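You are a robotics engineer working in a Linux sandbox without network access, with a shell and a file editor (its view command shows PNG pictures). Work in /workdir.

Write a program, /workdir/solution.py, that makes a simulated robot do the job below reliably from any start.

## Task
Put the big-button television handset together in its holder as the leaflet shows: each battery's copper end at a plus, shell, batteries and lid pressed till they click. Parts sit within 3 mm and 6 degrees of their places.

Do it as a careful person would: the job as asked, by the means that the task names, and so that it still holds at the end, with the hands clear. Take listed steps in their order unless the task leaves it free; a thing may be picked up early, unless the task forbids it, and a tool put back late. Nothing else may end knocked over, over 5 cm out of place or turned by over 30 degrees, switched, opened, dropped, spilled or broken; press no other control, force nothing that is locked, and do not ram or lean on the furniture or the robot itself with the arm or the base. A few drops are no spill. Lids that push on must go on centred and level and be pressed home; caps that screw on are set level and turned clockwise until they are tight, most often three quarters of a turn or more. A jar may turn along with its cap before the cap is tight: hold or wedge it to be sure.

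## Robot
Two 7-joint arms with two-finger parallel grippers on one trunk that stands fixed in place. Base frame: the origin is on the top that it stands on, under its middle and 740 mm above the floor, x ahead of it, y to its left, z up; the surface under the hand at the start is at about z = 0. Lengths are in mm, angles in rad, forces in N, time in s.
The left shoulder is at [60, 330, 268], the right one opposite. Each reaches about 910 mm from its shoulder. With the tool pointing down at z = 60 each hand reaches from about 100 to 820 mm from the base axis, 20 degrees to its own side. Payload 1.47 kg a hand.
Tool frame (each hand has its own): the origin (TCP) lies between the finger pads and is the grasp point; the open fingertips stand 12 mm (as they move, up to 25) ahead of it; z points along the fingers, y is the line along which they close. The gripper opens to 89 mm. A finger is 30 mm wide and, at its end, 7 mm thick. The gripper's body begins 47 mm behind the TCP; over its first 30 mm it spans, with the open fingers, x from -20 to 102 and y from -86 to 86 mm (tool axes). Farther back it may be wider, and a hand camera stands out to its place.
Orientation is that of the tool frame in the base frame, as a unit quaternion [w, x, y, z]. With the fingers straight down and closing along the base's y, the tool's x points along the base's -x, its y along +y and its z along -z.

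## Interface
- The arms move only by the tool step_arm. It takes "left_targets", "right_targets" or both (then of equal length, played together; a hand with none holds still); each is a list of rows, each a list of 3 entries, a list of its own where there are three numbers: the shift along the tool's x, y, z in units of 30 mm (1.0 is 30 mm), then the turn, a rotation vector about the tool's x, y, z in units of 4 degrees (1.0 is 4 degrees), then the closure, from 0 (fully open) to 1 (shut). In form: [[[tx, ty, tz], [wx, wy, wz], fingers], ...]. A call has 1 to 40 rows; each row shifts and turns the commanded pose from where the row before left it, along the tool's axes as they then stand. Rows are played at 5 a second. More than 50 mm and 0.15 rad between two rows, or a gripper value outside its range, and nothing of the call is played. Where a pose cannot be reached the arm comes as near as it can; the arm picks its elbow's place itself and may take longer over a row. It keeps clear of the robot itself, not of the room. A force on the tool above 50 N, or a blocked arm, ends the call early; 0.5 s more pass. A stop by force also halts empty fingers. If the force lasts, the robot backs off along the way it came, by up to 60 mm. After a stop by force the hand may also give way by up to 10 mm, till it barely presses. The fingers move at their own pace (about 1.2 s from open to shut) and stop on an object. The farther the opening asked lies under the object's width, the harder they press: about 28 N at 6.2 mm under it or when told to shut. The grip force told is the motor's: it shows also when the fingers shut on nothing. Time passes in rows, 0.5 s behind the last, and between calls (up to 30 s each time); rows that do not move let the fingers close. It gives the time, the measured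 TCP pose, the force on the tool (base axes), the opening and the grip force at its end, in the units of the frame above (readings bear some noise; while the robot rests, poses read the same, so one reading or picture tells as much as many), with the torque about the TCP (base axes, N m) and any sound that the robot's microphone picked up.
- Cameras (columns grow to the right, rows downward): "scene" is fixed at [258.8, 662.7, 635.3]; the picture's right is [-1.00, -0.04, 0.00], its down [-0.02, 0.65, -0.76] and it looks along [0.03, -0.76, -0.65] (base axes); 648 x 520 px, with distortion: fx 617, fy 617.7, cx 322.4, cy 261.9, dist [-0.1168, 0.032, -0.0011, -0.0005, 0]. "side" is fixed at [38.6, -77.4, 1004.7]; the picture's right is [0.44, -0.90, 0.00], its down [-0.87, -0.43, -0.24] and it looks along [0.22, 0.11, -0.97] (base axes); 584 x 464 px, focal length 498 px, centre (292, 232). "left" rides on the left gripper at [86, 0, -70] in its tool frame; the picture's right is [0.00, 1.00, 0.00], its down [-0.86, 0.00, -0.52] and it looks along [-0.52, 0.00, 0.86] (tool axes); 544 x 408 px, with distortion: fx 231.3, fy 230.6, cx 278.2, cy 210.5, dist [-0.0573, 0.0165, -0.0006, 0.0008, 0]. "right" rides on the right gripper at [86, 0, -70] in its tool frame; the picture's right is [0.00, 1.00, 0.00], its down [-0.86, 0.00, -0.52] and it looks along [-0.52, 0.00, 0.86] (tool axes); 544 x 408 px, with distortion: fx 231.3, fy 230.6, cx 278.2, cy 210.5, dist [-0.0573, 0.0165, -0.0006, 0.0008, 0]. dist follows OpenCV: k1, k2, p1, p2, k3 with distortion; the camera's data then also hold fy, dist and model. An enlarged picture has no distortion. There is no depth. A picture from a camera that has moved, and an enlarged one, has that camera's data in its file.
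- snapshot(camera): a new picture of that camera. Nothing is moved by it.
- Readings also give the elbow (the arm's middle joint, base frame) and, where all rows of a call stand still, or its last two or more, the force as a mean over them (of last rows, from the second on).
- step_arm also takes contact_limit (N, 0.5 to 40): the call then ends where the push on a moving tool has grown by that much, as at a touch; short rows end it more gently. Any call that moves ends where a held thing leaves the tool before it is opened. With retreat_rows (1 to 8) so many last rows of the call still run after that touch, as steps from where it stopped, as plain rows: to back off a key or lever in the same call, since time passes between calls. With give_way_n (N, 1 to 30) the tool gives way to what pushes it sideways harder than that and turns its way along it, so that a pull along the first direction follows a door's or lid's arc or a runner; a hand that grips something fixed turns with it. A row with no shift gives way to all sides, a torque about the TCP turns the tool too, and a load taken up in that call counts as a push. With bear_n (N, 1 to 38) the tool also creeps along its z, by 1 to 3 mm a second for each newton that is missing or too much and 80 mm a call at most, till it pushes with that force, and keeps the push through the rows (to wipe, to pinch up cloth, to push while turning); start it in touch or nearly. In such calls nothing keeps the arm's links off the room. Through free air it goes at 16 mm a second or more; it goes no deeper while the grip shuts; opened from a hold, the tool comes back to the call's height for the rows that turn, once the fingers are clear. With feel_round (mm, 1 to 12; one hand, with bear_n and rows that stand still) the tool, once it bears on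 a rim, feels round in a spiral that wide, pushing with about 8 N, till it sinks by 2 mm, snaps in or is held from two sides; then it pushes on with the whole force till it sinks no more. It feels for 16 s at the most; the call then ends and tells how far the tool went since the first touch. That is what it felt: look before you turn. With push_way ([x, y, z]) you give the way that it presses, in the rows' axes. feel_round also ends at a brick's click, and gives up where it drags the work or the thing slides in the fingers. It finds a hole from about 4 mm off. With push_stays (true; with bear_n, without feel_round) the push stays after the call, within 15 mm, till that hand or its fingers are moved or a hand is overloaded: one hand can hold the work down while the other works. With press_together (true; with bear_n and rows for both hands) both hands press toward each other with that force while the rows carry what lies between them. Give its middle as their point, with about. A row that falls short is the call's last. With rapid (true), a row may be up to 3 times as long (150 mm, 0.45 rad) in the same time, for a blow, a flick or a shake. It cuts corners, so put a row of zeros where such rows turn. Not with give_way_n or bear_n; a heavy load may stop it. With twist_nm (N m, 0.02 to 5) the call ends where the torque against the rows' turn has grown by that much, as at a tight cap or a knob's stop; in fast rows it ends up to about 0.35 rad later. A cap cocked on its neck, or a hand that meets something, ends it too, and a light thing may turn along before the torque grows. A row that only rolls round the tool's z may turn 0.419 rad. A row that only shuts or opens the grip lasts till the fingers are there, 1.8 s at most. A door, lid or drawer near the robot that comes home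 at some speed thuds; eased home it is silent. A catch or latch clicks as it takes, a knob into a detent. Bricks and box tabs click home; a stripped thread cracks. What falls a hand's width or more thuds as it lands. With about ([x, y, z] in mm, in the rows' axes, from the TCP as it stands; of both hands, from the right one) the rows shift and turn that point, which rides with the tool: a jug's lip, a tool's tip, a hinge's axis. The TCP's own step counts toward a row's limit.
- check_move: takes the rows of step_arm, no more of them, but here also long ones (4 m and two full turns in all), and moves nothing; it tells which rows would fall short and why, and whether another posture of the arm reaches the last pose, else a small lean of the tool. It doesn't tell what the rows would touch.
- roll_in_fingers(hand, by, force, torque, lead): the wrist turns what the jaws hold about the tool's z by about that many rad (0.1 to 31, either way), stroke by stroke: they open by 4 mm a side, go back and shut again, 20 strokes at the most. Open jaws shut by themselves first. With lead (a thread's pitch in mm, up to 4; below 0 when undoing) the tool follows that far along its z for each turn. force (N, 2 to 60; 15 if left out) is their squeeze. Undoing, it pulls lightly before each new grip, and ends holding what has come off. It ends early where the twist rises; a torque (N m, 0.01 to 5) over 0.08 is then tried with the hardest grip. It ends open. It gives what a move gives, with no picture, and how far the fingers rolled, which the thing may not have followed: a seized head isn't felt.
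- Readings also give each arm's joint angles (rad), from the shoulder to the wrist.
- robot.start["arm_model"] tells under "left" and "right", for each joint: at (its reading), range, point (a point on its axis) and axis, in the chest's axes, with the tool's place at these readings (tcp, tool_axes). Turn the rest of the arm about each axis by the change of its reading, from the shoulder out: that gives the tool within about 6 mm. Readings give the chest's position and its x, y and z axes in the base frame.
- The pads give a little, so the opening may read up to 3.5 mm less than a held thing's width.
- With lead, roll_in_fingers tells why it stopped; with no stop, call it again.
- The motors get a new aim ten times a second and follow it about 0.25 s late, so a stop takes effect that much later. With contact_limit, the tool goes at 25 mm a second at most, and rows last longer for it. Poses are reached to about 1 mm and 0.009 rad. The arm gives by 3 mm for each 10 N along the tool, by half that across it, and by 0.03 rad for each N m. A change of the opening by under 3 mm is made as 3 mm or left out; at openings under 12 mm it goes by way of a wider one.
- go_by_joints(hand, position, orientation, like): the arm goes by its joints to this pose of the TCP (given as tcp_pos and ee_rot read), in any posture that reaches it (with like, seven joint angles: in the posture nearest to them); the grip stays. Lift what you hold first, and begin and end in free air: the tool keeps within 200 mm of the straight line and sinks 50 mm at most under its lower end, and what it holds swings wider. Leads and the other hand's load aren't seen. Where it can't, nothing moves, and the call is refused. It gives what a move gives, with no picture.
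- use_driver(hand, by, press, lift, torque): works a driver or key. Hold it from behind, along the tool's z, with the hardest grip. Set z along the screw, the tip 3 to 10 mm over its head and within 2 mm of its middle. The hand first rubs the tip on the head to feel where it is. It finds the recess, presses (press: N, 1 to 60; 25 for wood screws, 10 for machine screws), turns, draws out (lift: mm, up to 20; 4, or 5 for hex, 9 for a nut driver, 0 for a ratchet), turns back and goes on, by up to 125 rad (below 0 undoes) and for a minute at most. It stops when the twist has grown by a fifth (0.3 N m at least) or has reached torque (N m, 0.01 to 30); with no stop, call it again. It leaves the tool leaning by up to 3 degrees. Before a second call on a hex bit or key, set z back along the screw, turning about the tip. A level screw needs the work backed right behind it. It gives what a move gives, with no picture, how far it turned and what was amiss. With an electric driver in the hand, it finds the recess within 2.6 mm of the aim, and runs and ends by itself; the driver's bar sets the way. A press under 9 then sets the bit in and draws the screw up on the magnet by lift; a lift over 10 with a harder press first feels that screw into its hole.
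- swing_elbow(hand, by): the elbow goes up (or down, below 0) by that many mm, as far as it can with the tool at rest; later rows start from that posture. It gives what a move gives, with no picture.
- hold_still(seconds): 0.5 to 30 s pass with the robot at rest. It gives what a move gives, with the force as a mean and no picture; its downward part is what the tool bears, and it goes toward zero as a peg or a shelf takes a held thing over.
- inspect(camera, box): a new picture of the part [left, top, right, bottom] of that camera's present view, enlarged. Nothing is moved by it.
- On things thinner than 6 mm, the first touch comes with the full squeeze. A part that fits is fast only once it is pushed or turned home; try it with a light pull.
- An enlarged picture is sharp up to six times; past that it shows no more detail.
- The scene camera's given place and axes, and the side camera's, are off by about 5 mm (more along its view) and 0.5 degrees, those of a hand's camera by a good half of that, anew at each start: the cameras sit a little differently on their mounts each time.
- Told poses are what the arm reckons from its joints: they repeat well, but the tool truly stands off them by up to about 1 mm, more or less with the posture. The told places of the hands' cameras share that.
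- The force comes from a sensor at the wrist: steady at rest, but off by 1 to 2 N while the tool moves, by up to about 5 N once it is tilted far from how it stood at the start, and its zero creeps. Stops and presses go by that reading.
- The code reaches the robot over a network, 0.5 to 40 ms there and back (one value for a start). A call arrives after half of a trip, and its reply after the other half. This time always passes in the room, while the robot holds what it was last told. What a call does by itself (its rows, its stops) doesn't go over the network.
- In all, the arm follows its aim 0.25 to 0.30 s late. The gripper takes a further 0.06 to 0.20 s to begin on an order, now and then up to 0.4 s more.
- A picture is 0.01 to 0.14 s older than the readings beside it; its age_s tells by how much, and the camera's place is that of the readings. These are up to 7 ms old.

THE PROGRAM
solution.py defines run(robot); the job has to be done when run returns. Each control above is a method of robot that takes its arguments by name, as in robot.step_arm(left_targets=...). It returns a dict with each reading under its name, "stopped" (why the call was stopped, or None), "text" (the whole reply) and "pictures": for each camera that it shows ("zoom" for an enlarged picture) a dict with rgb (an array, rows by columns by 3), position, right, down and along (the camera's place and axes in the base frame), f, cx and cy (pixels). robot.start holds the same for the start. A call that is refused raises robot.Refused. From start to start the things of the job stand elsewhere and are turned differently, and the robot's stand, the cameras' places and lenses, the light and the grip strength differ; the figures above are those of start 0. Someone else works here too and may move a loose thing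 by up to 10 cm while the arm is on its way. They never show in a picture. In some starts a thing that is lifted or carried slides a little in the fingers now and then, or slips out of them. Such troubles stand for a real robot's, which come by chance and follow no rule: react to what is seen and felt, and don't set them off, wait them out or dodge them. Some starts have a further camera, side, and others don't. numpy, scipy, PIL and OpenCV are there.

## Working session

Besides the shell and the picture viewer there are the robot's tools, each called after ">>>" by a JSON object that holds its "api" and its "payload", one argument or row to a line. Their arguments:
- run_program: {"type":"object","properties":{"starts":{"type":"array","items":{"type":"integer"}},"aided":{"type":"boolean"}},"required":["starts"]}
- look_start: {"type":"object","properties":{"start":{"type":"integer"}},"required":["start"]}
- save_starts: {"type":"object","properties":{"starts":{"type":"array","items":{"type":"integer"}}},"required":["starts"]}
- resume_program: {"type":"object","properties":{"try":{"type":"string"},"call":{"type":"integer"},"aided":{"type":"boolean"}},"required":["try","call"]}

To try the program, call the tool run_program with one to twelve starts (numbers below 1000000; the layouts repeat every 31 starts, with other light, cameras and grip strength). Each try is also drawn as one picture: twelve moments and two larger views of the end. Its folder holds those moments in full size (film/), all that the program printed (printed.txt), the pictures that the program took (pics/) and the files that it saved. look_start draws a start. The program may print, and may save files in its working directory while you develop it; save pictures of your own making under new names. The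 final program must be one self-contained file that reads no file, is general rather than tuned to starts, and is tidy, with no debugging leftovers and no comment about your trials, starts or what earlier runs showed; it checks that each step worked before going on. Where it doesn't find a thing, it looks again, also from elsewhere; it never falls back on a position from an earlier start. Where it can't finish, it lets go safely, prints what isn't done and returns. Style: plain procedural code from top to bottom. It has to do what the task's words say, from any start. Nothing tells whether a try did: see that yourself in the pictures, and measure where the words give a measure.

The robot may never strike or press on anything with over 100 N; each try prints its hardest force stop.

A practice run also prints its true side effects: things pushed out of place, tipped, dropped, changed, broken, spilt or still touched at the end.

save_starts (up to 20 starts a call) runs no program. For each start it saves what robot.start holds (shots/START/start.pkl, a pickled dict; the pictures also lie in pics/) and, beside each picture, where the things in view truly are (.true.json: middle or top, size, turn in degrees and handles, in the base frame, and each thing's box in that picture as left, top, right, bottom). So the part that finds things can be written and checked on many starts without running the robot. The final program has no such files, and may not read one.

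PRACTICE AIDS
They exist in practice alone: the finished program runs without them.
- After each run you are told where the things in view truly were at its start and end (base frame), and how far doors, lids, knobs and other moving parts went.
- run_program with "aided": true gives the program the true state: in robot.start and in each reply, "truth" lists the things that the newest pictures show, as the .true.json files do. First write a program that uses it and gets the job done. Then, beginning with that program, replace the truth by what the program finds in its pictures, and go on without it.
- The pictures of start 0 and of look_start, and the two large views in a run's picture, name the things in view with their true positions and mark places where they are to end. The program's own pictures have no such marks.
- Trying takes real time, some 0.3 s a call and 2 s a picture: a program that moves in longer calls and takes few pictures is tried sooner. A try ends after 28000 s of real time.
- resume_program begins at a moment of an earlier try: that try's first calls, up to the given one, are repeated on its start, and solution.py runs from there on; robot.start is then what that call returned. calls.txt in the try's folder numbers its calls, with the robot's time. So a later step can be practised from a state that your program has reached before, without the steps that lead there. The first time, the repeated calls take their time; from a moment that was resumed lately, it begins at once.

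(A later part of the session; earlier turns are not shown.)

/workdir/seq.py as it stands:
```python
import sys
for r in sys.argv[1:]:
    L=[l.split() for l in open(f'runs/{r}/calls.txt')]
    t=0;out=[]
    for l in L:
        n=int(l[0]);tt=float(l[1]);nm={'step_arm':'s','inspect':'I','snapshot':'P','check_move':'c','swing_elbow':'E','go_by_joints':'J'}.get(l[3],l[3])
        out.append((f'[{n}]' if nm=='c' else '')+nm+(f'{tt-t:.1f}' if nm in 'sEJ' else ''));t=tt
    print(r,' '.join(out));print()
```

>>> {"api": "run_program", "payload": {
  "starts": [291,292,293,294,295,296,297,298,299,300,301,302]
}}

```text
start 291: the program ran to its end; ended at 491 s after 360 calls; force stops 0; side effects: none; picture: runs/121_start291/film.png
truly, at the start (base frame, mm): round button middle [300.0, 324.0, 8.0], turned 81.0 degrees; rocker button middle [412.0, 204.0, 8.0], turned -167.0 degrees; rocker button middle [195.0, 433.0, 8.0], turned -100.0 degrees; big round button middle [384.0, 302.0, 8.0], turned 17.0 degrees; square button middle [211.0, 367.0, 8.0], turned -85.0 degrees; square button middle [501.0, 387.0, 8.0], turned -108.0 degrees; square button middle [258.0, 269.0, 8.0], turned -165.0 degrees; square button middle [420.0, 359.0, 8.0], turned 19.0 degrees; circuit board middle [316.0, 540.0, 17.0], turned 48.0 degrees; handset back shell middle [620.0, 450.0, 10.0], turned -177.0 degrees; copper-ended battery middle [624.0, 673.0, 5.0], turned -165.0 degrees; copper-ended battery middle [513.0, 657.0, 13.0], turned 63.0 degrees; battery lid middle [456.0, 687.0, 18.0], turned 63.0 degrees; handset leaflet middle [211.0, 670.0, 133.0], turned 45.0 degrees; ribbed rest middle [316.0, 540.0, 6.0], turned 48.0 degrees; handset front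 shell middle [414.0, 491.0, 24.0], turned 45.0 degrees
truly, at the end (base frame, mm): round button middle [458.0, 550.0, 19.0], turned 137.0 degrees; rocker button middle [433.0, 528.0, 19.0], turned -135.0 degrees; rocker button middle [451.0, 511.0, 19.0], turned -135.0 degrees; big round button middle [415.0, 492.0, 19.0], turned 49.0 degrees; square button middle [384.0, 479.0, 19.0], turned -44.0 degrees; square button middle [402.0, 461.0, 19.0], turned -135.0 degrees; square button middle [364.0, 459.0, 19.0], turned -135.0 degrees; square button middle [382.0, 441.0, 19.0], turned 45.0 degrees; circuit board middle [414.0, 491.0, 32.0], turned 45.0 degrees; handset back shell middle [414.0, 491.0, 33.0], turned 45.0 degrees; copper-ended battery middle [384.0, 451.0, 37.0], turned 45.0 degrees; copper-ended battery middle [374.0, 461.0, 37.0], turned -135.0 degrees; battery lid middle [379.0, 456.0, 43.0], turned 45.0 degrees
The handset is put together.

start 292: the program ran to its end; ended at 440 s after 332 calls; force stops 0; side effects: none; picture: runs/121_start292/film.png
truly, at the start (base frame, mm): round button middle [358.0, -30.0, 8.0], turned 176.0 degrees; rocker button middle [240.0, 79.0, 8.0], turned 117.0 degrees; rocker button middle [385.0, 157.0, 8.0], turned -17.0 degrees; big round button middle [187.0, 9.0, 8.0], turned 60.0 degrees; square button middle [390.0, 80.0, 8.0], turned -127.0 degrees; square button middle [186.0, 91.0, 8.0], turned -156.0 degrees; square button middle [382.0, 43.0, 8.0], turned -69.0 degrees; square button middle [280.0, 102.0, 8.0], turned -113.0 degrees; circuit board middle [410.0, -90.0, 17.0], turned -90.0 degrees; handset back shell middle [97.0, -148.0, 10.0], turned -27.0 degrees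; copper-ended battery middle [247.0, -346.0, 13.0], turned -14.0 degrees; copper-ended battery middle [235.0, -228.0, 5.0], turned 39.0 degrees; battery lid middle [352.0, -297.0, 18.0], turned -82.0 degrees; router middle [524.0, -388.0, 80.0], turned -90.0 degrees; disc player middle [524.0, -512.0, 43.0], turned -90.0 degrees; video plug middle [358.0, -403.0, 6.0], turned -90.0 degrees
truly, at the end (base frame, mm): round button middle [316.0, -163.0, 19.0], turned -179.0 degrees; rocker button middle [317.0, -130.0, 19.0], turned 90.0 degrees; rocker button middle [292.0, -130.0, 19.0], turned -90.0 degrees; big round button middle [304.0, -92.0, 19.0], turned -2.0 degrees; square button middle [317.0, -60.0, 19.0], turned -90.0 degrees; square button middle [292.0, -60.0, 19.0], turned -180.0 degrees; square button middle [317.0, -32.0, 19.0], turned -90.0 degrees; square button middle [292.0, -32.0, 19.0], turned -90.0 degrees; circuit board middle [304.0, -90.0, 32.0], turned -90.0 degrees; handset back shell middle [305.0, -90.0, 33.0], turned -90.0 degrees; copper-ended battery middle [312.0, -41.0, 37.0], turned 90.0 degrees; copper-ended battery middle [297.0, -41.0, 37.0], turned -90.0 degrees; battery lid middle [304.0, -41.0, 44.0], turned -90.0 degrees; network plug middle [360.0, -573.0, 7.0], turned -90.0 degrees; video lead middle [244.0, -455.0, 3.0]; video plug middle [358.0, -507.0, 6.0], turned -90.0 degrees
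The handset is put together.

start 293: the program ran to its end; ended at 715 s after 473 calls; force stops 0; side effects: none; picture: runs/121_start293/film.png
truly, at the start (base frame, mm): round button middle [339.0, 78.0, 8.0], turned -100.0 degrees; rocker button middle [73.0, -13.0, 8.0], turned 102.0 degrees; rocker button middle [378.0, 99.0, 8.0], turned 108.0 degrees; big round button middle [282.0, 107.0, 8.0], turned -55.0 degrees; square button middle [519.0, 143.0, 8.0], turned 141.0 degrees; square button middle [228.0, -56.0, 8.0], turned 175.0 degrees; square button middle [172.0, 63.0, 8.0], turned -81.0 degrees; square button middle [402.0, 40.0, 8.0], turned -172.0 degrees; circuit board middle [419.0, -149.0, 17.0], turned -90.0 degrees; handset back shell middle [69.0, -108.0, 10.0], turned 4.0 degrees; copper-ended battery middle [201.0, -258.0, 13.0], turned 61.0 degrees; copper-ended battery middle [176.0, -343.0, 5.0], turned -27.0 degrees; battery lid middle [332.0, -259.0, 18.0], turned -83.0 degrees; handset leaflet middle [570.0, -110.0, 133.0], turned -94.0 degrees; router middle [524.0, -388.0, 80.0], turned -90.0 degrees; handset front shell middle [305.0, -90.0, 24.0], turned -90.0 degrees
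truly, at the end (base frame, mm): round button middle [316.0, -162.0, 19.0], turned -85.0 degrees; rocker button middle [318.0, -129.0, 19.0], turned 90.0 degrees; rocker button middle [292.0, -129.0, 19.0], turned 90.0 degrees; big round button middle [305.0, -91.0, 19.0], turned -88.0 degrees; square button middle [318.0, -59.0, 19.0], turned 90.0 degrees; square button middle [293.0, -59.0, 19.0], turned -180.0 degrees; square button middle [317.0, -31.0, 19.0], turned -90.0 degrees; square button middle [292.0, -31.0, 19.0], turned -180.0 degrees; circuit board middle [305.0, -89.0, 32.0], turned -90.0 degrees; handset back shell middle [305.0, -89.0, 33.0], turned -90.0 degrees; copper-ended battery middle [298.0, -40.0, 37.0], turned -90.0 degrees; copper-ended battery middle [312.0, -40.0, 37.0], turned 90.0 degrees; battery lid middle [305.0, -40.0, 44.0], turned -90.0 degrees; network plug middle [360.0, -573.0, 7.0], turned -90.0 degrees; video lead middle [244.0, -455.0, 3.0]; video plug middle [358.0, -507.0, 6.0], turned -90.0 degrees
The handset is put together.

start 294: the program ran to its end; ended at 493 s after 351 calls; force stops 0; side effects: none; picture: runs/121_start294/film.png
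truly, at the start (base frame, mm): round button middle [453.0, 210.0, 8.0], turned -82.0 degrees; rocker button middle [281.0, 255.0, 8.0], turned 1.0 degrees; rocker button middle [408.0, 272.0, 8.0], turned 21.0 degrees; big round button middle [353.0, 216.0, 8.0], turned -88.0 degrees; square button middle [473.0, 305.0, 8.0], turned -155.0 degrees; square button middle [218.0, 141.0, 8.0], turned 144.0 degrees; square button middle [252.0, 183.0, 8.0], turned 11.0 degrees; square button middle [395.0, 216.0, 8.0], turned -154.0 degrees; circuit board middle [460.0, 60.0, 17.0], turned -90.0 degrees; handset back shell middle [171.0, -66.0, 10.0], turned -82.0 degrees; copper-ended battery middle [255.0, -57.0, 5.0], turned -119.0 degrees; copper-ended battery middle [362.0, -188.0, 5.0], turned -88.0 degrees; battery lid middle [426.0, -114.0, 18.0], turned -89.0 degrees; router middle [574.0, -238.0, 80.0], turned -90.0 degrees; battery rest middle [376.0, -115.0, 9.0], turned -89.0 degrees; video plug middle [407.0, -253.0, 6.0], turned -90.0 degrees
truly, at the end (base frame, mm): round button middle [367.0, -13.0, 19.0], turned -86.0 degrees; rocker button middle [343.0, 21.0, 19.0], turned -90.0 degrees; rocker button middle [368.0, 20.0, 19.0], turned -90.0 degrees; big round button middle [355.0, 59.0, 19.0], turned -88.0 degrees; square button middle [368.0, 90.0, 19.0], turned -180.0 degrees; square button middle [343.0, 90.0, 19.0], turned -180.0 degrees; square button middle [368.0, 118.0, 19.0], turned 0.0 degrees; square button middle [343.0, 118.0, 19.0], turned -180.0 degrees; circuit board middle [355.0, 60.0, 32.0], turned -90.0 degrees; handset back shell middle [355.0, 60.0, 33.0], turned -90.0 degrees; copper-ended battery middle [362.0, 109.0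, 37.0], turned 90.0 degrees; copper-ended battery middle [348.0, 109.0, 37.0], turned -90.0 degrees; battery lid middle [355.0, 109.0, 43.0], turned -90.0 degrees
The handset is put together.

start 295: the program ran to its end; ended at 404 s after 309 calls; force stops 0; side effects: none; picture: runs/121_start295/film.png
truly, at the start (base frame, mm): round button middle [457.0, 206.0, 8.0], turned -96.0 degrees; rocker button middle [212.0, 255.0, 8.0], turned 118.0 degrees; rocker button middle [449.0, 375.0, 8.0], turned -12.0 degrees; big round button middle [343.0, 259.0, 8.0], turned -73.0 degrees; square button middle [452.0, 285.0, 8.0], turned -159.0 degrees; square button middle [287.0, 237.0, 8.0], turned 150.0 degrees; square button middle [294.0, 275.0, 8.0], turned -137.0 degrees; square button middle [348.0, 204.0, 8.0], turned -72.0 degrees; circuit board middle [459.0, 58.0, 17.0], turned -91.0 degrees; handset back shell middle [214.0, 70.0, 10.0], turned 99.0 degrees; copper-ended battery middle [288.0, -35.0, 5.0], turned -99.0 degrees; copper-ended battery middle [331.0, -123.0, 13.0], turned -88.0 degrees; battery lid middle [395.0, -120.0, 18.0], turned -88.0 degrees; handset leaflet middle [607.0, 115.0, 133.0], turned -92.0 degrees; router middle [574.0, -238.0, 80.0], turned -90.0 degrees; handset front shell middle [355.0, 60.0, 24.0], turned -90.0 degrees
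truly, at the end (base frame, mm): round button middle [366.0, -13.0, 19.0], turned -86.0 degrees; rocker button middle [367.0, 20.0, 19.0], turned 90.0 degrees; rocker button middle [342.0, 20.0, 19.0], turned -90.0 degrees; big round button middle [355.0, 58.0, 19.0], turned -89.0 degrees; square button middle [367.0, 90.0, 19.0], turned 180.0 degrees; square button middle [342.0, 90.0, 19.0], turned 90.0 degrees; square button middle [367.0, 118.0, 19.0], turned -180.0 degrees; square button middle [342.0, 118.0, 19.0], turned -90.0 degrees; circuit board middle [355.0, 60.0, 32.0], turned -90.0 degrees; handset back shell middle [355.0, 60.0, 33.0], turned -90.0 degrees; copper-ended battery middle [362.0, 109.0, 37.0], turned 90.0 degrees; copper-ended battery middle [348.0, 109.0, 37.0], turned -91.0 degrees; battery lid middle [355.0, 109.0, 43.0], turned -90.0 degrees
The handset is put together.

start 296: the program ran to its end; ended at 489 s after 357 calls; force stops 0; side effects: none; picture: runs/121_start296/film.png
truly, at the start (base frame, mm): round button middle [526.0, -213.0, 8.0], turned 22.0 degrees; rocker button middle [353.0, -247.0, 8.0], turned -101.0 degrees; rocker button middle [435.0, -68.0, 8.0], turned -83.0 degrees; big round button middle [431.0, -232.0, 8.0], turned -40.0 degrees; square button middle [432.0, -144.0, 8.0], turned -3.0 degrees; square button middle [426.0, -302.0, 8.0], turned -175.0 degrees; square button middle [324.0, -182.0, 8.0], turned -128.0 degrees; square button middle [548.0, -181.0, 8.0], turned -31.0 degrees; circuit board middle [638.0, -288.0, 17.0], turned -48.0 degrees; handset back shell middle [438.0, -461.0, 10.0], turned 162.0 degrees; copper-ended battery middle [590.0, -513.0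, 5.0], turned -134.0 degrees; copper-ended battery middle [695.0, -521.0, 13.0], turned -32.0 degrees; battery lid middle [729.0, -466.0, 18.0], turned -32.0 degrees; handset leaflet middle [712.0, -135.0, 133.0], turned -47.0 degrees; handset front shell middle [562.0, -343.0, 24.0], turned -45.0 degrees; battery rest middle [702.0, -508.0, 9.0], turned -32.0 degrees
truly, at the end (base frame, mm): round button middle [622.0, -386.0, 19.0], turned 50.0 degrees; rocker button middle [600.0, -362.0, 19.0], turned -45.0 degrees; rocker button middle [582.0, -379.0, 19.0], turned -45.0 degrees; big round button middle [564.0, -344.0, 19.0], turned -44.0 degrees; square button middle [550.0, -312.0, 19.0], turned -45.0 degrees; square button middle [532.0, -330.0, 19.0], turned -135.0 degrees; square button middle [530.0, -292.0, 19.0], turned -135.0 degrees; square button middle [512.0, -310.0, 19.0], turned -45.0 degrees; circuit board middle [562.0, -342.0, 32.0], turned -45.0 degrees; handset back shell middle [562.0, -343.0, 33.0], turned -45.0 degrees; copper-ended battery middle [523.0, -313.0, 37.0], turned -45.0 degrees; copper-ended battery middle [533.0, -303.0, 37.0], turned 135.0 degrees; battery lid middle [528.0, -308.0, 43.0], turned -45.0 degrees
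The handset is put together.

start 297: the program ran to its end; ended at 392 s after 311 calls; force stops 0; side effects: none; picture: runs/121_start297/film.png
truly, at the start (base frame, mm): round button middle [458.0, 24.0, 8.0], turned 145.0 degrees; rocker button middle [290.0, 85.0, 8.0], turned -89.0 degrees; rocker button middle [378.0, 91.0, 8.0], turned -83.0 degrees; big round button middle [287.0, 13.0, 8.0], turned -101.0 degrees; square button middle [435.0, 76.0, 8.0], turned 51.0 degrees; square button middle [155.0, -41.0, 8.0], turned 2.0 degrees; square button middle [324.0, 100.0, 8.0], turned 63.0 degrees; square button middle [391.0, 9.0, 8.0], turned -107.0 degrees; circuit board middle [452.0, -142.0, 17.0], turned -97.0 degrees; handset back shell middle [157.0, -139.0, 10.0], turned 14.0 degrees; copper-ended battery middle [235.0, -300.0, 13.0], turned 103.0 degrees; copper-ended battery middle [273.0, -418.0, 5.0], turned 104.0 degrees; battery lid middle [330.0, -321.0, 18.0], turned -90.0 degrees; handset leaflet middle [625.0, -111.0, 133.0], turned -92.0 degrees; ribbed rest middle [452.0, -142.0, 6.0], turned -97.0 degrees; handset front shell middle [355.0, -140.0, 24.0], turned -90.0 degrees
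truly, at the end (base frame, mm): round button middle [367.0, -212.0, 19.0], turned 89.0 degrees; rocker button middle [343.0, -179.0, 19.0], turned -90.0 degrees; rocker button middle [368.0, -179.0, 19.0], turned -90.0 degrees; big round button middle [355.0, -141.0, 19.0], turned -90.0 degrees; square button middle [368.0, -109.0, 19.0], turned 0.0 degrees; square button middle [343.0, -109.0, 19.0], turned -1.0 degrees; square button middle [368.0, -81.0, 19.0], turned 0.0 degrees; square button middle [342.0, -82.0, 19.0], turned -90.0 degrees; circuit board middle [356.0, -139.0, 32.0], turned -90.0 degrees; handset back shell middle [355.0, -139.0, 33.0], turned -90.0 degrees; copper-ended battery middle [362.0, -90.0, 37.0], turned 90.0 degrees; copper-ended battery middle [348.0, -90.0, 37.0], turned -90.0 degrees; battery lid middle [355.0, -90.0, 43.0], turned -90.0 degrees; video lead middle [294.0, -505.0, 3.0]; network plug middle [410.0, -623.0, 7.0], turned -90.0 degrees; video plug middle [408.0, -557.0, 6.0], turned -90.0 degrees
The handset is put together.

start 298: the program ran to its end; ended at 420 s after 324 calls; force stops 0; side effects: none; picture: runs/121_start298/film.png
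truly, at the start (base frame, mm): round button middle [388.0, 195.0, 8.0], turned -53.0 degrees; rocker button middle [150.0, 103.0, 8.0], turned 3.0 degrees; rocker button middle [389.0, 262.0, 8.0], turned -43.0 degrees; big round button middle [247.0, 79.0, 8.0], turned 121.0 degrees; square button middle [483.0, 163.0, 8.0], turned -81.0 degrees; square button middle [270.0, 159.0, 8.0], turned -160.0 degrees; square button middle [430.0, 144.0, 8.0], turned 132.0 degrees; square button middle [358.0, 113.0, 8.0], turned -68.0 degrees; circuit board middle [463.0, 11.0, 17.0], turned -96.0 degrees; handset back shell middle [175.0, -55.0, 10.0], turned 29.0 degrees; copper-ended battery middle [397.0, -307.0, 5.0], turned -39.0 degrees; copper-ended battery middle [232.0, -218.0, 13.0], turned -87.0 degrees; battery lid middle [297.0, -215.0, 18.0], turned -87.0 degrees; handset front shell middle [355.0, -40.0, 24.0], turned -90.0 degrees; battery rest middle [247.0, -217.0, 9.0], turned -87.0 degrees; router middle [574.0, -338.0, 80.0], turned -90.0 degrees
truly, at the end (base frame, mm): round button middle [366.0, -113.0, 19.0], turned -90.0 degrees; rocker button middle [367.0, -79.0, 19.0], turned -89.0 degrees; rocker button middle [342.0, -79.0, 19.0], turned -90.0 degrees; big round button middle [355.0, -42.0, 19.0], turned 91.0 degrees; square button middle [367.0, -10.0, 19.0], turned -90.0 degrees; square button middle [342.0, -9.0, 19.0], turned 180.0 degrees; square button middle [367.0, 18.0, 19.0], turned 91.0 degrees; square button middle [342.0, 18.0, 19.0], turned -90.0 degrees; circuit board middle [355.0, -40.0, 32.0], turned -90.0 degrees; handset back shell middle [354.0, -40.0, 33.0], turned -90.0 degrees; copper-ended battery middle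 [362.0, 9.0, 37.0], turned 90.0 degrees; copper-ended battery middle [347.0, 9.0, 37.0], turned -90.0 degrees; battery lid middle [354.0, 9.0, 43.0], turned -90.0 degrees; network plug middle [410.0, -523.0, 7.0], turned -90.0 degrees; video lead middle [293.0, -405.0, 3.0]
The handset is put together.

start 299: the program ran to its end; ended at 586 s after 435 calls; force stops 0; side effects: none; picture: runs/121_start299/film.png
truly, at the start (base frame, mm): round button middle [432.0, 130.0, 8.0], turned 17.0 degrees; rocker button middle [245.0, 164.0, 8.0], turned 102.0 degrees; rocker button middle [498.0, 138.0, 8.0], turned -121.0 degrees; big round button middle [282.0, 77.0, 8.0], turned -107.0 degrees; square button middle [419.0, 216.0, 8.0], turned -130.0 degrees; square button middle [279.0, -87.0, 8.0], turned -62.0 degrees; square button middle [329.0, 119.0, 8.0], turned -115.0 degrees; square button middle [388.0, 119.0, 8.0], turned -54.0 degrees; circuit board middle [453.0, -4.0, 17.0], turned -83.0 degrees; handset back shell middle [136.0, 49.0, 10.0], turned 64.0 degrees; copper-ended battery middle [284.0, -177.0, 5.0], turned -137.0 degrees; copper-ended battery middle [348.0, -275.0, 13.0], turned -88.0 degrees; battery lid middle [413.0, -272.0, 18.0], turned -88.0 degrees; handset leaflet middle [630.0, -38.0, 133.0], turned -90.0 degrees; handset front shell middle [355.0, -40.0, 24.0], turned -90.0 degrees; router middle [574.0, -338.0, 80.0], turned -90.0 degrees
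truly, at the end (base frame, mm): round button middle [366.0, -114.0, 19.0], turned 5.0 degrees; rocker button middle [342.0, -81.0, 19.0], turned 90.0 degrees; rocker button middle [367.0, -81.0, 19.0], turned -90.0 degrees; big round button middle [355.0, -43.0, 19.0], turned -91.0 degrees; square button middle [367.0, -11.0, 19.0], turned -180.0 degrees; square button middle [342.0, -11.0, 19.0], turned -90.0 degrees; square button middle [367.0, 17.0, 19.0], turned -90.0 degrees; square button middle [342.0, 18.0, 19.0], turned -90.0 degrees; circuit board middle [355.0, -41.0, 32.0], turned -90.0 degrees; handset back shell middle [355.0, -40.0, 33.0], turned -90.0 degrees; copper-ended battery middle [348.0, 9.0, 37.0], turned -90.0 degrees; copper-ended battery middle [362.0, 9.0, 37.0], turned 90.0 degrees; battery lid middle [355.0, 9.0, 43.0], turned -90.0 degrees; network plug middle [410.0, -523.0, 7.0], turned -90.0 degrees; video lead middle [294.0, -405.0, 3.0]
The handset is put together.

start 300: the program ran to its end; ended at 617 s after 409 calls; force stops 0; side effects: none; picture: runs/121_start300/film.png
truly, at the start (base frame, mm): round button middle [454.0, -21.0, 8.0], turned -100.0 degrees; rocker button middle [266.0, 64.0, 8.0], turned 147.0 degrees; rocker button middle [404.0, 89.0, 8.0], turned -94.0 degrees; big round button middle [214.0, -81.0, 8.0], turned -115.0 degrees; square button middle [424.0, 141.0, 8.0], turned -21.0 degrees; square button middle [302.0, -18.0, 8.0], turned 80.0 degrees; square button middle [318.0, 127.0, 8.0], turned 105.0 degrees; square button middle [393.0, 44.0, 8.0], turned 27.0 degrees; circuit board middle [443.0, -169.0, 17.0], turned -90.0 degrees; handset back shell middle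 [135.0, -149.0, 10.0], turned -3.0 degrees; copper-ended battery middle [220.0, -331.0, 5.0], turned 61.0 degrees; copper-ended battery middle [335.0, -288.0, 13.0], turned 156.0 degrees; battery lid middle [405.0, -325.0, 18.0], turned -90.0 degrees; router middle [574.0, -438.0, 80.0], turned -90.0 degrees; battery rest middle [355.0, -325.0, 9.0], turned -90.0 degrees; handset leaflet middle [604.0, -52.0, 133.0], turned -90.0 degrees
truly, at the end (base frame, mm): round button middle [367.0, -213.0, 19.0], turned -91.0 degrees; rocker button middle [343.0, -179.0, 19.0], turned 90.0 degrees; rocker button middle [368.0, -180.0, 19.0], turned -90.0 degrees; big round button middle [355.0, -141.0, 19.0], turned -179.0 degrees; square button middle [368.0, -109.0, 19.0], turned 0.0 degrees; square button middle [343.0, -109.0, 19.0], turned 90.0 degrees; square button middle [368.0, -82.0, 19.0], turned 90.0 degrees; square button middle [343.0, -81.0, 19.0], turned 0.0 degrees; circuit board middle [356.0, -140.0, 32.0], turned -90.0 degrees; handset back shell middle [356.0, -140.0, 33.0], turned -90.0 degrees; copper-ended battery middle [348.0, -91.0, 37.0], turned -89.0 degrees; copper-ended battery middle [362.0, -91.0, 37.0], turned 90.0 degrees; battery lid middle [355.0, -90.0, 44.0], turned -90.0 degrees; video lead middle [294.0, -505.0, 3.0]; network plug middle [410.0, -623.0, 7.0], turned -90.0 degrees; video plug middle [408.0, -557.0, 6.0], turned -90.0 degrees
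The handset is put together.

start 301: the program ran to its end; ended at 356 s after 281 calls; force stops 0; side effects: none; picture: runs/121_start301/film.png
truly, at the start (base frame, mm): round button middle [573.0, -196.0, 8.0], turned 111.0 degrees; rocker button middle [402.0, -174.0, 8.0], turned 77.0 degrees; rocker button middle [472.0, -197.0, 8.0], turned 162.0 degrees; big round button middle [449.0, -286.0, 8.0], turned 46.0 degrees; square button middle [525.0, -154.0, 8.0], turned -2.0 degrees; square button middle [373.0, -340.0, 8.0], turned -51.0 degrees; square button middle [367.0, -221.0, 8.0], turned -139.0 degrees; square button middle [544.0, -232.0, 8.0], turned 42.0 degrees; circuit board middle [668.0, -300.0, 17.0], turned -48.0 degrees; handset back shell middle [459.0, -531.0, 10.0], turned -36.0 degrees; copper-ended battery middle [613.0, -609.0, 13.0], turned -50.0 degrees; copper-ended battery middle [687.0, -620.0, 5.0], turned 41.0 degrees; battery lid middle [697.0, -538.0, 18.0], turned -50.0 degrees; handset front shell middle [598.0, -378.0, 24.0], turned -45.0 degrees; handset leaflet middle [763.0, -170.0, 133.0], turned -44.0 degrees; battery rest middle [658.0, -570.0, 9.0], turned -50.0 degrees
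truly, at the end (base frame, mm): round button middle [656.0, -422.0, 19.0], turned 43.0 degrees; rocker button middle [616.0, -416.0, 19.0], turned -45.0 degrees; rocker button middle [634.0, -397.0, 19.0], turned 135.0 degrees; big round button middle [598.0, -380.0, 19.0], turned 45.0 degrees; square button middle [585.0, -348.0, 19.0], turned -45.0 degrees; square button middle [566.0, -366.0, 19.0], turned -45.0 degrees; square button middle [565.0, -328.0, 19.0], turned -135.0 degrees; square button middle [547.0, -346.0, 19.0], turned 44.0 degrees; circuit board middle [597.0, -378.0, 32.0], turned -45.0 degrees; handset back shell middle [597.0, -378.0, 33.0], turned -45.0 degrees; copper-ended battery middle [567.0, -338.0, 37.0], turned 135.0 degrees; copper-ended battery middle [557.0, -348.0, 37.0], turned -45.0 degrees; battery lid middle [562.0, -343.0, 43.0], turned -45.0 degrees
The handset is put together.

start 302: the program ran to its end; ended at 373 s after 294 calls; force stops 0; side effects: none; picture: runs/121_start302/film.png
truly, at the start (base frame, mm): round button middle [513.0, -188.0, 8.0], turned 78.0 degrees; rocker button middle [305.0, -398.0, 8.0], turned 174.0 degrees; rocker button middle [488.0, -109.0, 8.0], turned -38.0 degrees; big round button middle [373.0, -303.0, 8.0], turned -65.0 degrees; square button middle [355.0, -161.0, 8.0], turned 94.0 degrees; square button middle [361.0, -357.0, 8.0], turned -175.0 degrees; square button middle [318.0, -312.0, 8.0], turned -2.0 degrees; square button middle [446.0, -181.0, 8.0], turned -32.0 degrees; circuit board middle [651.0, -276.0, 17.0], turned -47.0 degrees; handset back shell middle [420.0, -479.0, 10.0], turned -156.0 degrees; copper-ended battery middle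 [560.0, -654.0, 5.0], turned 128.0 degrees; copper-ended battery middle [745.0, -541.0, 5.0], turned 141.0 degrees; battery lid middle [717.0, -445.0, 18.0], turned -49.0 degrees; handset front shell middle [562.0, -343.0, 24.0], turned -45.0 degrees; ribbed rest middle [651.0, -276.0, 6.0], turned -47.0 degrees; battery rest middle [679.0, -478.0, 9.0], turned -49.0 degrees
truly, at the end (base frame, mm): round button middle [622.0, -387.0, 19.0], turned 44.0 degrees; rocker button middle [600.0, -362.0, 19.0], turned 135.0 degrees; rocker button middle [582.0, -380.0, 19.0], turned -45.0 degrees; big round button middle [564.0, -344.0, 19.0], turned -46.0 degrees; square button middle [551.0, -313.0, 19.0], turned 45.0 degrees; square button middle [533.0, -331.0, 19.0], turned -135.0 degrees; square button middle [531.0, -293.0, 19.0], turned -45.0 degrees; square button middle [513.0, -311.0, 19.0], turned -45.0 degrees; circuit board middle [563.0, -343.0, 32.0], turned -45.0 degrees; handset back shell middle [563.0, -343.0, 33.0], turned -45.0 degrees; copper-ended battery middle [533.0, -303.0, 37.0], turned 135.0 degrees; copper-ended battery middle [523.0, -313.0, 37.0], turned -45.0 degrees; battery lid middle [528.0, -308.0, 43.0], turned -45.0 degrees
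The handset is put together.
```

View /workdir/runs/121_start293/film.png

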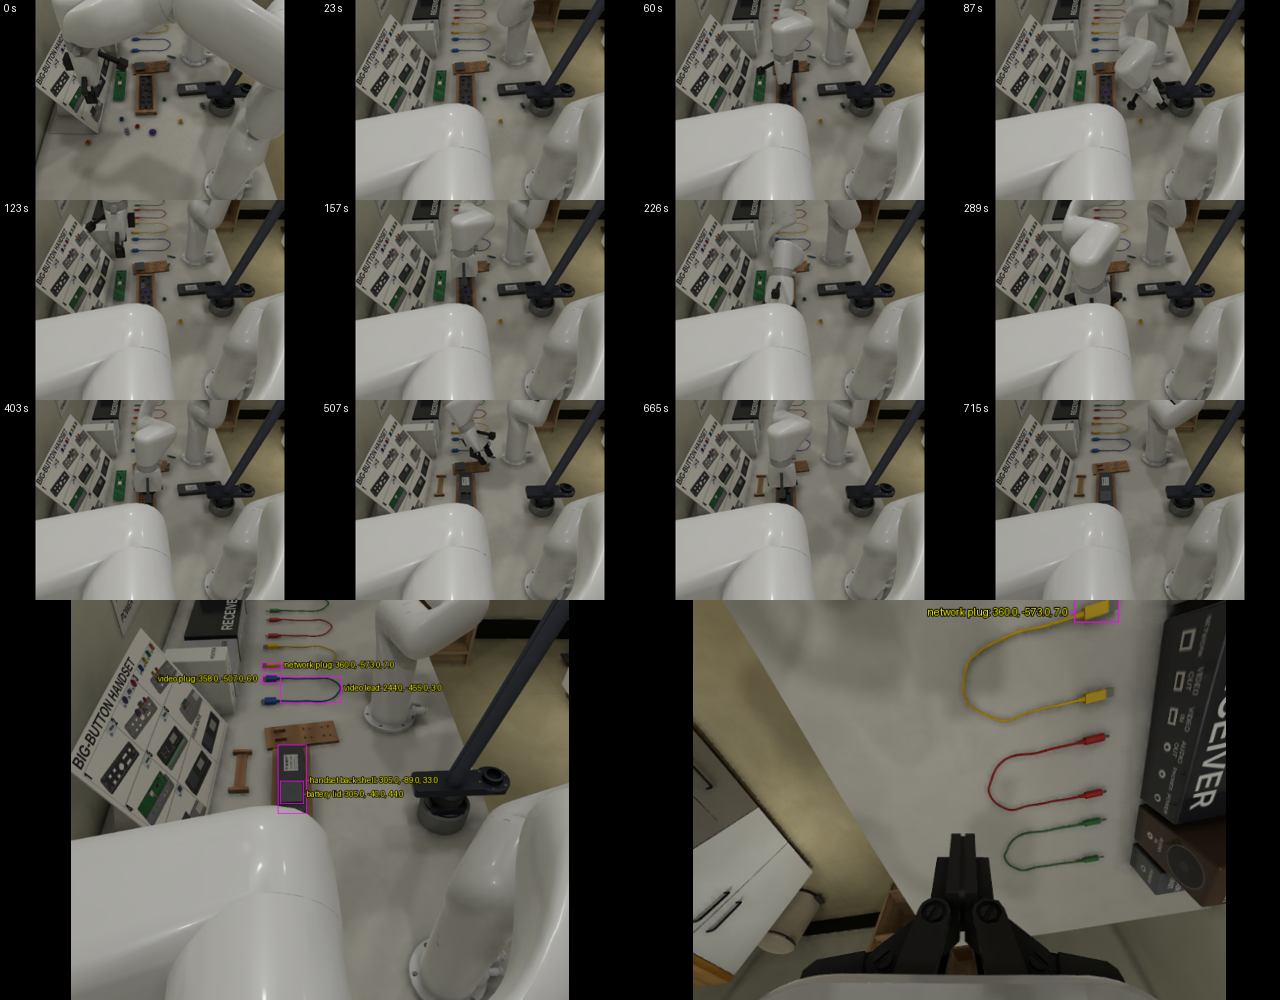

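```bash
cd /workdir && cmp solution.py runs/121_start293/solution.py && cmp solution.py final_121.py && echo same && python - <<'EOF'
import glob,cv2,numpy as np
rows=[]
for s in range(291,303):
    run=f'runs/121_start{s}'
    calls=[l.split() for l in open(f'{run}/calls.txt')]
    nm=[c[3] for c in calls]
    ins=[i for i,n in enumerate(nm) if n=='inspect']; zs=sorted(glob.glob(f'{run}/pics/*_zoom.png'))
    print(s,'calls',len(nm),'snapshots',nm.count('snapshot'),'plans',nm.count('check_move'),len(ins),len(zs))
    # the lid's look at the bay: first zoom after the last check_move that is followed by a move and a single zoom
    cm=[i for i,n in enumerate(nm) if n=='check_move']
    k=next(i for i in ins if i>cm[-1])
    im=cv2.resize((np.clip(cv2.imread(zs[ins.index(k)])/255*1.3,0,1)**0.7*255).astype(np.uint8),(320,240)); cv2.putText(im,str(s),(5,20),0,0.7,(0,255,255),2); rows.append(im)
cv2.imwrite('v/x.jpg',np.vstack([np.hstack(rows[i:i+4]) for i in (0,4,8)]))
EOF
python seq.py 121_start293 121_start299 121_start300 | cut -c1-2600
```

```text
same
291 calls 360 snapshots 9 plans 22 123 123
292 calls 332 snapshots 5 plans 22 111 111
293 calls 473 snapshots 11 plans 43 131 131
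294 calls 351 snapshots 9 plans 29 128 128
295 calls 309 snapshots 5 plans 20 112 112
296 calls 357 snapshots 6 plans 26 116 116
297 calls 311 snapshots 4 plans 19 111 111
298 calls 324 snapshots 5 plans 22 109 109
299 calls 435 snapshots 21 plans 42 144 144
300 calls 409 snapshots 6 plans 30 125 125
301 calls 281 snapshots 4 plans 18 98 98
302 calls 294 snapshots 4 plans 18 100 100
121_start293 I E1.4 s3.7 s1.9 P I I I s3.1 I I s4.2 I I s2.8 I I s3.9 E1.5 s3.6 I I E1.3 s2.5 I I E1.6 s3.7 I I E1.4 s1.6 I I [35]c E0.9 s2.4 P I I I I I I I I I I E1.2 [50]c E0.9 s2.3 I s3.3 s1.4 E1.0 s3.1 I I s1.7 s1.6 s0.9 s1.0 s1.1 s1.4 s0.9 I [68]c s1.7 P I I I [74]c [75]c s2.2 I s7.2 s1.4 s1.6 s2.4 s0.7 s2.6 s1.2 s1.3 [86]c s2.2 I s3.3 s1.3 s3.2 I I s2.0 s1.5 s1.0 s0.9 s1.0 s0.9 s1.4 s0.9 I [103]c s1.8 P I I [108]c s1.3 P I I I I [115]c s2.1 I s3.4 s1.4 s3.5 I s2.0 s3.4 s0.7 s2.3 s1.1 s1.4 s1.2 s2.7 s3.6 s3.1 s1.4 [133]c s2.4 I s3.3 s1.4 E0.8 s3.4 I I s1.9 s1.2 s1.3 s0.9 I [147]c s2.0 I s3.3 s1.3 E0.9 s1.3 s1.8 s0.7 s1.2 s1.3 s1.8 I [160]c s3.7 P I [164]c s1.9 I [167]c s3.8 s4.3 s1.2 s2.3 s3.4 s0.7 s2.5 s1.2 s1.3 [177]c E2.2 s4.8 P I [182]c s1.3 I [185]c s3.6 s4.3 s1.2 s2.5 E0.9 s3.2 s0.7 s2.2 s1.2 s1.3 [196]c E1.6 s4.8 P I [201]c E1.0 s1.3 I [205]c E1.1 s3.7 P I [210]c E1.1 s2.2 I [214]c s1.8 I s3.3 s1.3 s4.0 I I s1.7 s1.6 s0.9 s1.5 s1.0 s0.9 s1.4 s0.9 I [231]c s3.2 I s5.5 s1.3 s1.9 s3.2 s0.7 s2.7 s0.9 s1.4 [242]c s1.8 I s3.5 s1.4 s2.9 I I s1.6 s1.6 s0.9 s1.6 s1.5 s1.0 s0.9 s1.2 s1.3 s1.0 I [261]c s1.4 I s3.5 s1.3 s2.0 I I s1.9 s0.9 s1.1 s1.4 s0.9 I [275]c s1.7 I s3.3 s1.4 s2.9 I I s1.8 s0.9 s1.4 s0.9 I [288]c s1.5 I s3.3 s1.4 s2.5 I I s1.9 s1.5 s1.0 s0.9 s1.1 s1.4 s0.9 I [304]c s3.8 I I I I I I I I [314]c s3.5 I I s2.1 I I s3.7 s1.1 s2.6 I I s2.5 s1.2 s1.3 s1.0 I I [332]c s1.0 I I s3.8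 I I s3.6 s1.9 s3.9 I I s2.8 s1.3 s1.3 s1.0 I I s2.1 s1.0 s3.4 s2.1 s2.2 s1.3 [356]c s3.7 I I [360]c s8.0 I s5.4 I [365]c s3.2 I s7.0 I s5.5 s1.3 [372]c E1.4 s2.3 P I [377]c s1.3 I [380]c s6.7 s3.8 s1.4 [384]c E1.1 s6.5 P I [389]c E1.0 s3.5 I [393]c s6.5 s4.1 s1.4 s1.7 s3.1 s0.8 s2.4 s1.0 s1.3 [403]c s3.1 I s4.9 I s3.4 s1.4 s5.3 I s1.4 s1.5 s1.3 s1.0 I s1.4 s0.9 s3.6 s2.1 s1.4 [422]c s0.9 I s4.7 I s5.5 s1.1 s1.5 s4.8 s0.7 s2.6 s0.9 s1.4 [435]c s4.6 I s4.1 I s3.8 s1.1 s4.6 I s1.6 s1.4 s1.4 s0.9 I s1.5 s0.9 s3.5 s2.2 s1.3 [454]c s1.0 I s2.0 I s3.4 s1.9 s3.4 I s2.1 s1.1 s1.4 s0.9 I s1.8 s1.0 s3.3 s2.1 s1.4 s7.7

121_start299 I I E1.2 s3.8 s2.0 P I I I s3.1 I I s4.1 I I s2.8 I I s4.1 E1.6 s4.0 I I s3.0 I I s4.1 I I s2.6 I I [33]c E1.0 s3.2 P I I I I I I I I I I I I [49]c s3.2 I s3.6 s1.3 E1.0 s2.6 I I s1.9 s0.9 s1.4 s1.0 I [63]c s2.0 I s3.3 s1.4 E1.3 s3.0 s1.5 s0.8 s1.4 s1.4 s1.0 I [76]c s3.8 P I I I I I I I I I I [89]c s2.2 I [92]c s2.1 I s3.5 s1.4 s3.5 I I s1.9 s0.9 s1.4 s1.6 I [105]c s1.8 P I [109]c s1.6 P I I [114]c s1.7 P I [118]c s2.6 P I I I I [125]c s2.5 P [128]c s1.8 P [131]c E0.8 s2.4 P [135]c s1.7 P I I s4.0 [141]c E1.8 s3.7 P I I [147]c s1.6 P I [151]c s1.8 P I I [156]c s2.6 P I [160]c s2.2 P [163]c E0.8 s1.8 P I I I I [171]c s2.7 P [174]c s1.8 P I I [179]c s1.4 P I I [184]c s1.3 I [187]c s1.1 s4.4 s1.4 s2.1 s2.0 s0.7 s2.5 s1.0 s1.4 s1.2 s3.2 s3.6 s3.2 s1.3 [202]c s1.8 I s3.5 s1.3 s2.4 I I s1.9 s1.0 s1.4 s1.0 I [215]c s2.0 I s3.7 s1.4 s3.5 I I s1.8 s0.9 s1.4 s1.0 I [228]c s2.3 I s3.5 s1.4 s3.4 I I s1.8 s1.5 s1.4 s1.0 I [241]c s1.8 I s3.3 s1.4 s2.4 I I s1.9 s1.5 s1.4 s1.0 I [254]c s1.8 I s3.6 s1.4 s2.4 I I s1.8 s1.2 s1.3 s1.0 I [267]c s2.0 I s3.6 s1.4 s2.3 I I s1.9 s1.0 s1.4 s1.0 I [280]c s3.8 I I I I I I I I [290]c s1.1 I I s2.1 I I s3.5 s1.2 s2.4 I I s2.4 s1.0 s1.4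 s1.0 I I [308]c s7.6 I I s6.9 I I s3.3 s2.0 s6.8 I I s2.7 s1.5 s11.3 s0.9 s1.4 s1.0 I I s2.1 s5.4 s3.5 s2.2 s2.2 s1.3 [334]c s3.8 I I [338]c s3.5 I s2.3 I s3.7 s1.4 E1.1 s3.4 I s1.6 s1.2 s1.3 s1.0 I s1.4 s1.0 s3.6 s2.2 s1.4 [358]c s3.2 I s5.8 I s3.9 s1.9 E1.0 s6.1 I s1.5 s1.0 s1.4 s1.0 I s1.9 s3.2 s3.6 s2.2 s1.3 s7.6 E1.3 [380]c E1.1 s4.2 s1.9 J2.8 s1.2 I s2.5 I s3.5 s2.0 s2.5 s1.7 s0.8 s1.5 s1.4 s1.4 I [398]c s3.6 P I [402]c s1.8 I [405]c s1.2 s4.6 s1.9 s1.8 s3.4 s0.7 s1.8 s1.2 s1.3 [415]c s3.4 I s1.7 I s3.5 s2.0 s2.7 I s2.2 s1.5 s1.4 s1.0 I s1.9 s0.9 s3.4 s2.2 s2.1 s1.4 s8.0

121_start300 I E1.4 s7.3 s2.1 P I I I s3.1 I I s4.2 I I s2.7 I I s4.8 E1.7 s4.2 I I E1.6 s2.7 I I s4.1 I I E1.6 s1.9 I I [34]c s3.5 P I I I I I I I I I I I I I [50]c s3.0 I s3.5 s1.4 s3.2 I I s1.8 s1.0 s1.3 s1.0 I [63]c s3.2 I s3.3 s1.3 E1.1 s3.8 I I s1.8 s1.0 s1.4 s1.0 I [77]c s2.6 I s3.3 s1.3 s3.6 I I s1.8 s1.6 s0.9 s1.0 s1.4 s0.9 I [92]c s3.8 P I I I [98]c s2.2 I s3.6 s1.3 s3.2 I I s1.9 s0.9 s1.2 s1.4 s0.9 I [112]c s2.6 I s3.5 s1.2 s3.5 I I s1.8 s1.2 s1.4 s0.9 I [125]c s1.6 I s3.6 s1.1 s2.1 s2.0 s0.7 s2.6 s1.0 s1.3 [136]c s1.4 I s3.3 s1.4 s2.6 I I s2.0 s1.5 s1.0 s1.6 s1.6 s0.9 s1.0 s1.0 s1.1 s1.4 s1.0 I [156]c s2.0 I s3.3 s1.4 s3.2 I I s1.8 s0.9 s1.0 s1.4 s0.9 I [170]c s1.8 I s3.6 s1.3 s2.6 I I s1.8 s1.0 s1.0 s1.1 s1.4 s1.0 I [185]c s1.4 I I I I I I I I [195]c s3.6 I I s1.8 I I s3.5 s1.3 s2.2 I I s2.5 s0.9 s1.4 s1.0 I I s4.6 E1.5 [215]c s4.6 I I E1.5 s3.2 I I s3.5 s2.0 s3.7 I I s2.7 s1.2 s1.3 E1.1 s1.0 I I s2.1 s1.1 s3.6 s2.1 s2.2 s1.4 [241]c s3.9 I I [245]c s3.5 I s5.5 I s5.6 s1.1 s1.9 s5.2 s0.8 s2.6 s1.2 s1.4 [258]c s5.4 I s4.9 I s3.7 s1.2 s5.4 I s1.5 s1.2 s1.5 s1.0 I [272]c s3.9 P I I I I [279]c s1.2 I [282]c s3.2 s4.2 s1.1 s1.2 s1.4 [288]c s3.2 P I I [293]c s1.2 I [296]c s3.4 s4.1 s1.4 s1.7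 s1.2 s0.7 s1.2 s1.3 [305]c s3.2 P I I [310]c s2.0 I [313]c s3.4 s4.3 s2.2 s1.8 s2.0 s0.7 s2.4 s1.2 s1.4 s1.2 s1.9 s3.6 s3.2 s1.4 [328]c s1.2 I s1.5 I s3.4 s1.3 s2.4 I s1.7 s1.2 s1.4 s0.9 I s1.5 s1.0 s3.5 s2.2 s1.3 [347]c s3.2 I s2.9 I s4.1 s1.9 s3.2 I s1.8 s3.3 s0.8 s2.3 s1.0 s1.4 s1.6 s2.1 s3.6 s3.2 s1.3 [367]c s1.2 I s2.9 I s3.4 s1.1 s3.4 I s1.6 s1.1 s1.4 s1.0 I s1.4 s1.0 s3.6 s2.1 s1.4 s7.8 E1.7 [388]c s3.6 I E1.6 s2.2 I s3.6 s2.0 s3.5 I s1.9 s1.6 s1.4 s1.3 s1.0 I s1.8 s1.0 s3.3 s2.2 s1.4 s7.2
```

View /workdir/v/x.jpg

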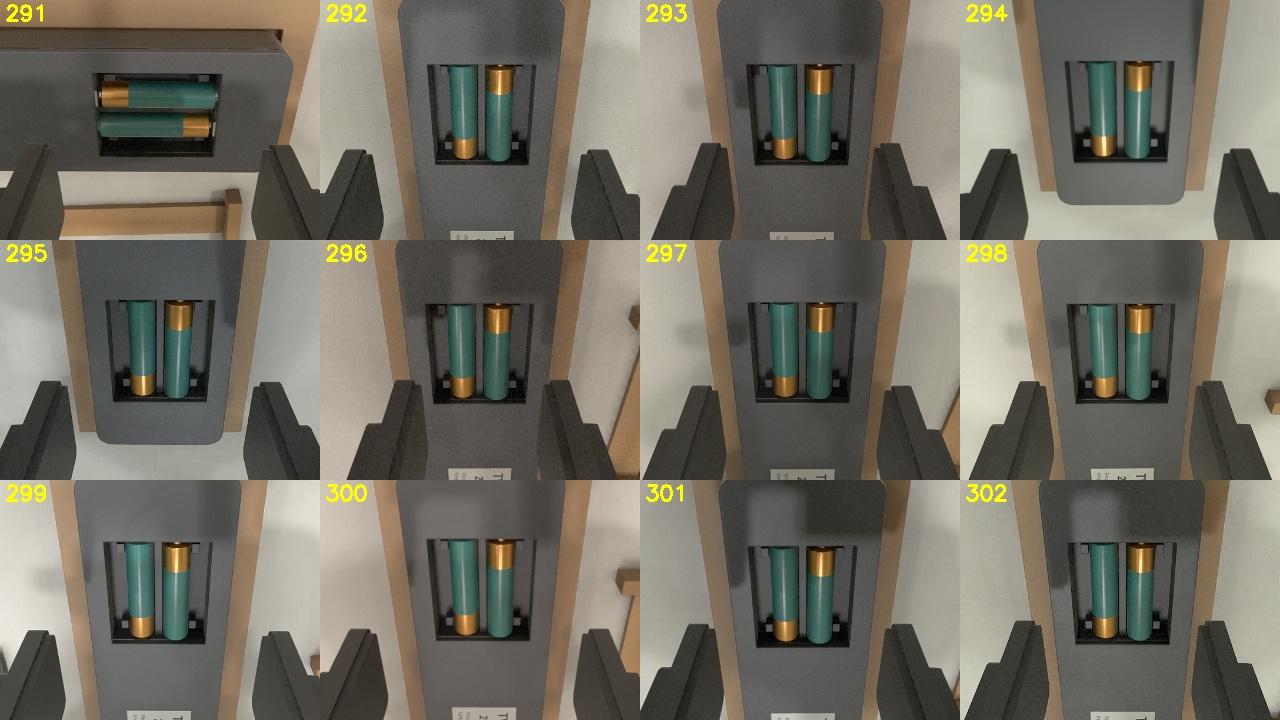

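```bash
cd /workdir && cmp solution.py final_121.py && echo identical && wc -l solution.py && python3 -c "import ast;ast.parse(open('solution.py').read());print('parses')" && grep -nE "open\(|pickle|truth|imwrite|\.save\(|np\.load|json" solution.py | head; grep -nE "^(import|from) " solution.py; ls -d *121_start* */*121_start* 2>/dev/null | head -20
```

```text
identical
1420 solution.py
parses
1:import re
2:from contextlib import suppress
3:from copy import copy
4:from itertools import product
5:from types import SimpleNamespace
7:import cv2
8:import numpy as np
9:from numpy.linalg import inv, norm
10:from scipy.optimize import least_squares
11:from scipy.spatial.transform import Rotation
runs/121_start291
runs/121_start292
runs/121_start293
runs/121_start294
runs/121_start295
runs/121_start296
runs/121_start297
runs/121_start298
runs/121_start299
runs/121_start300
runs/121_start301
runs/121_start302
```

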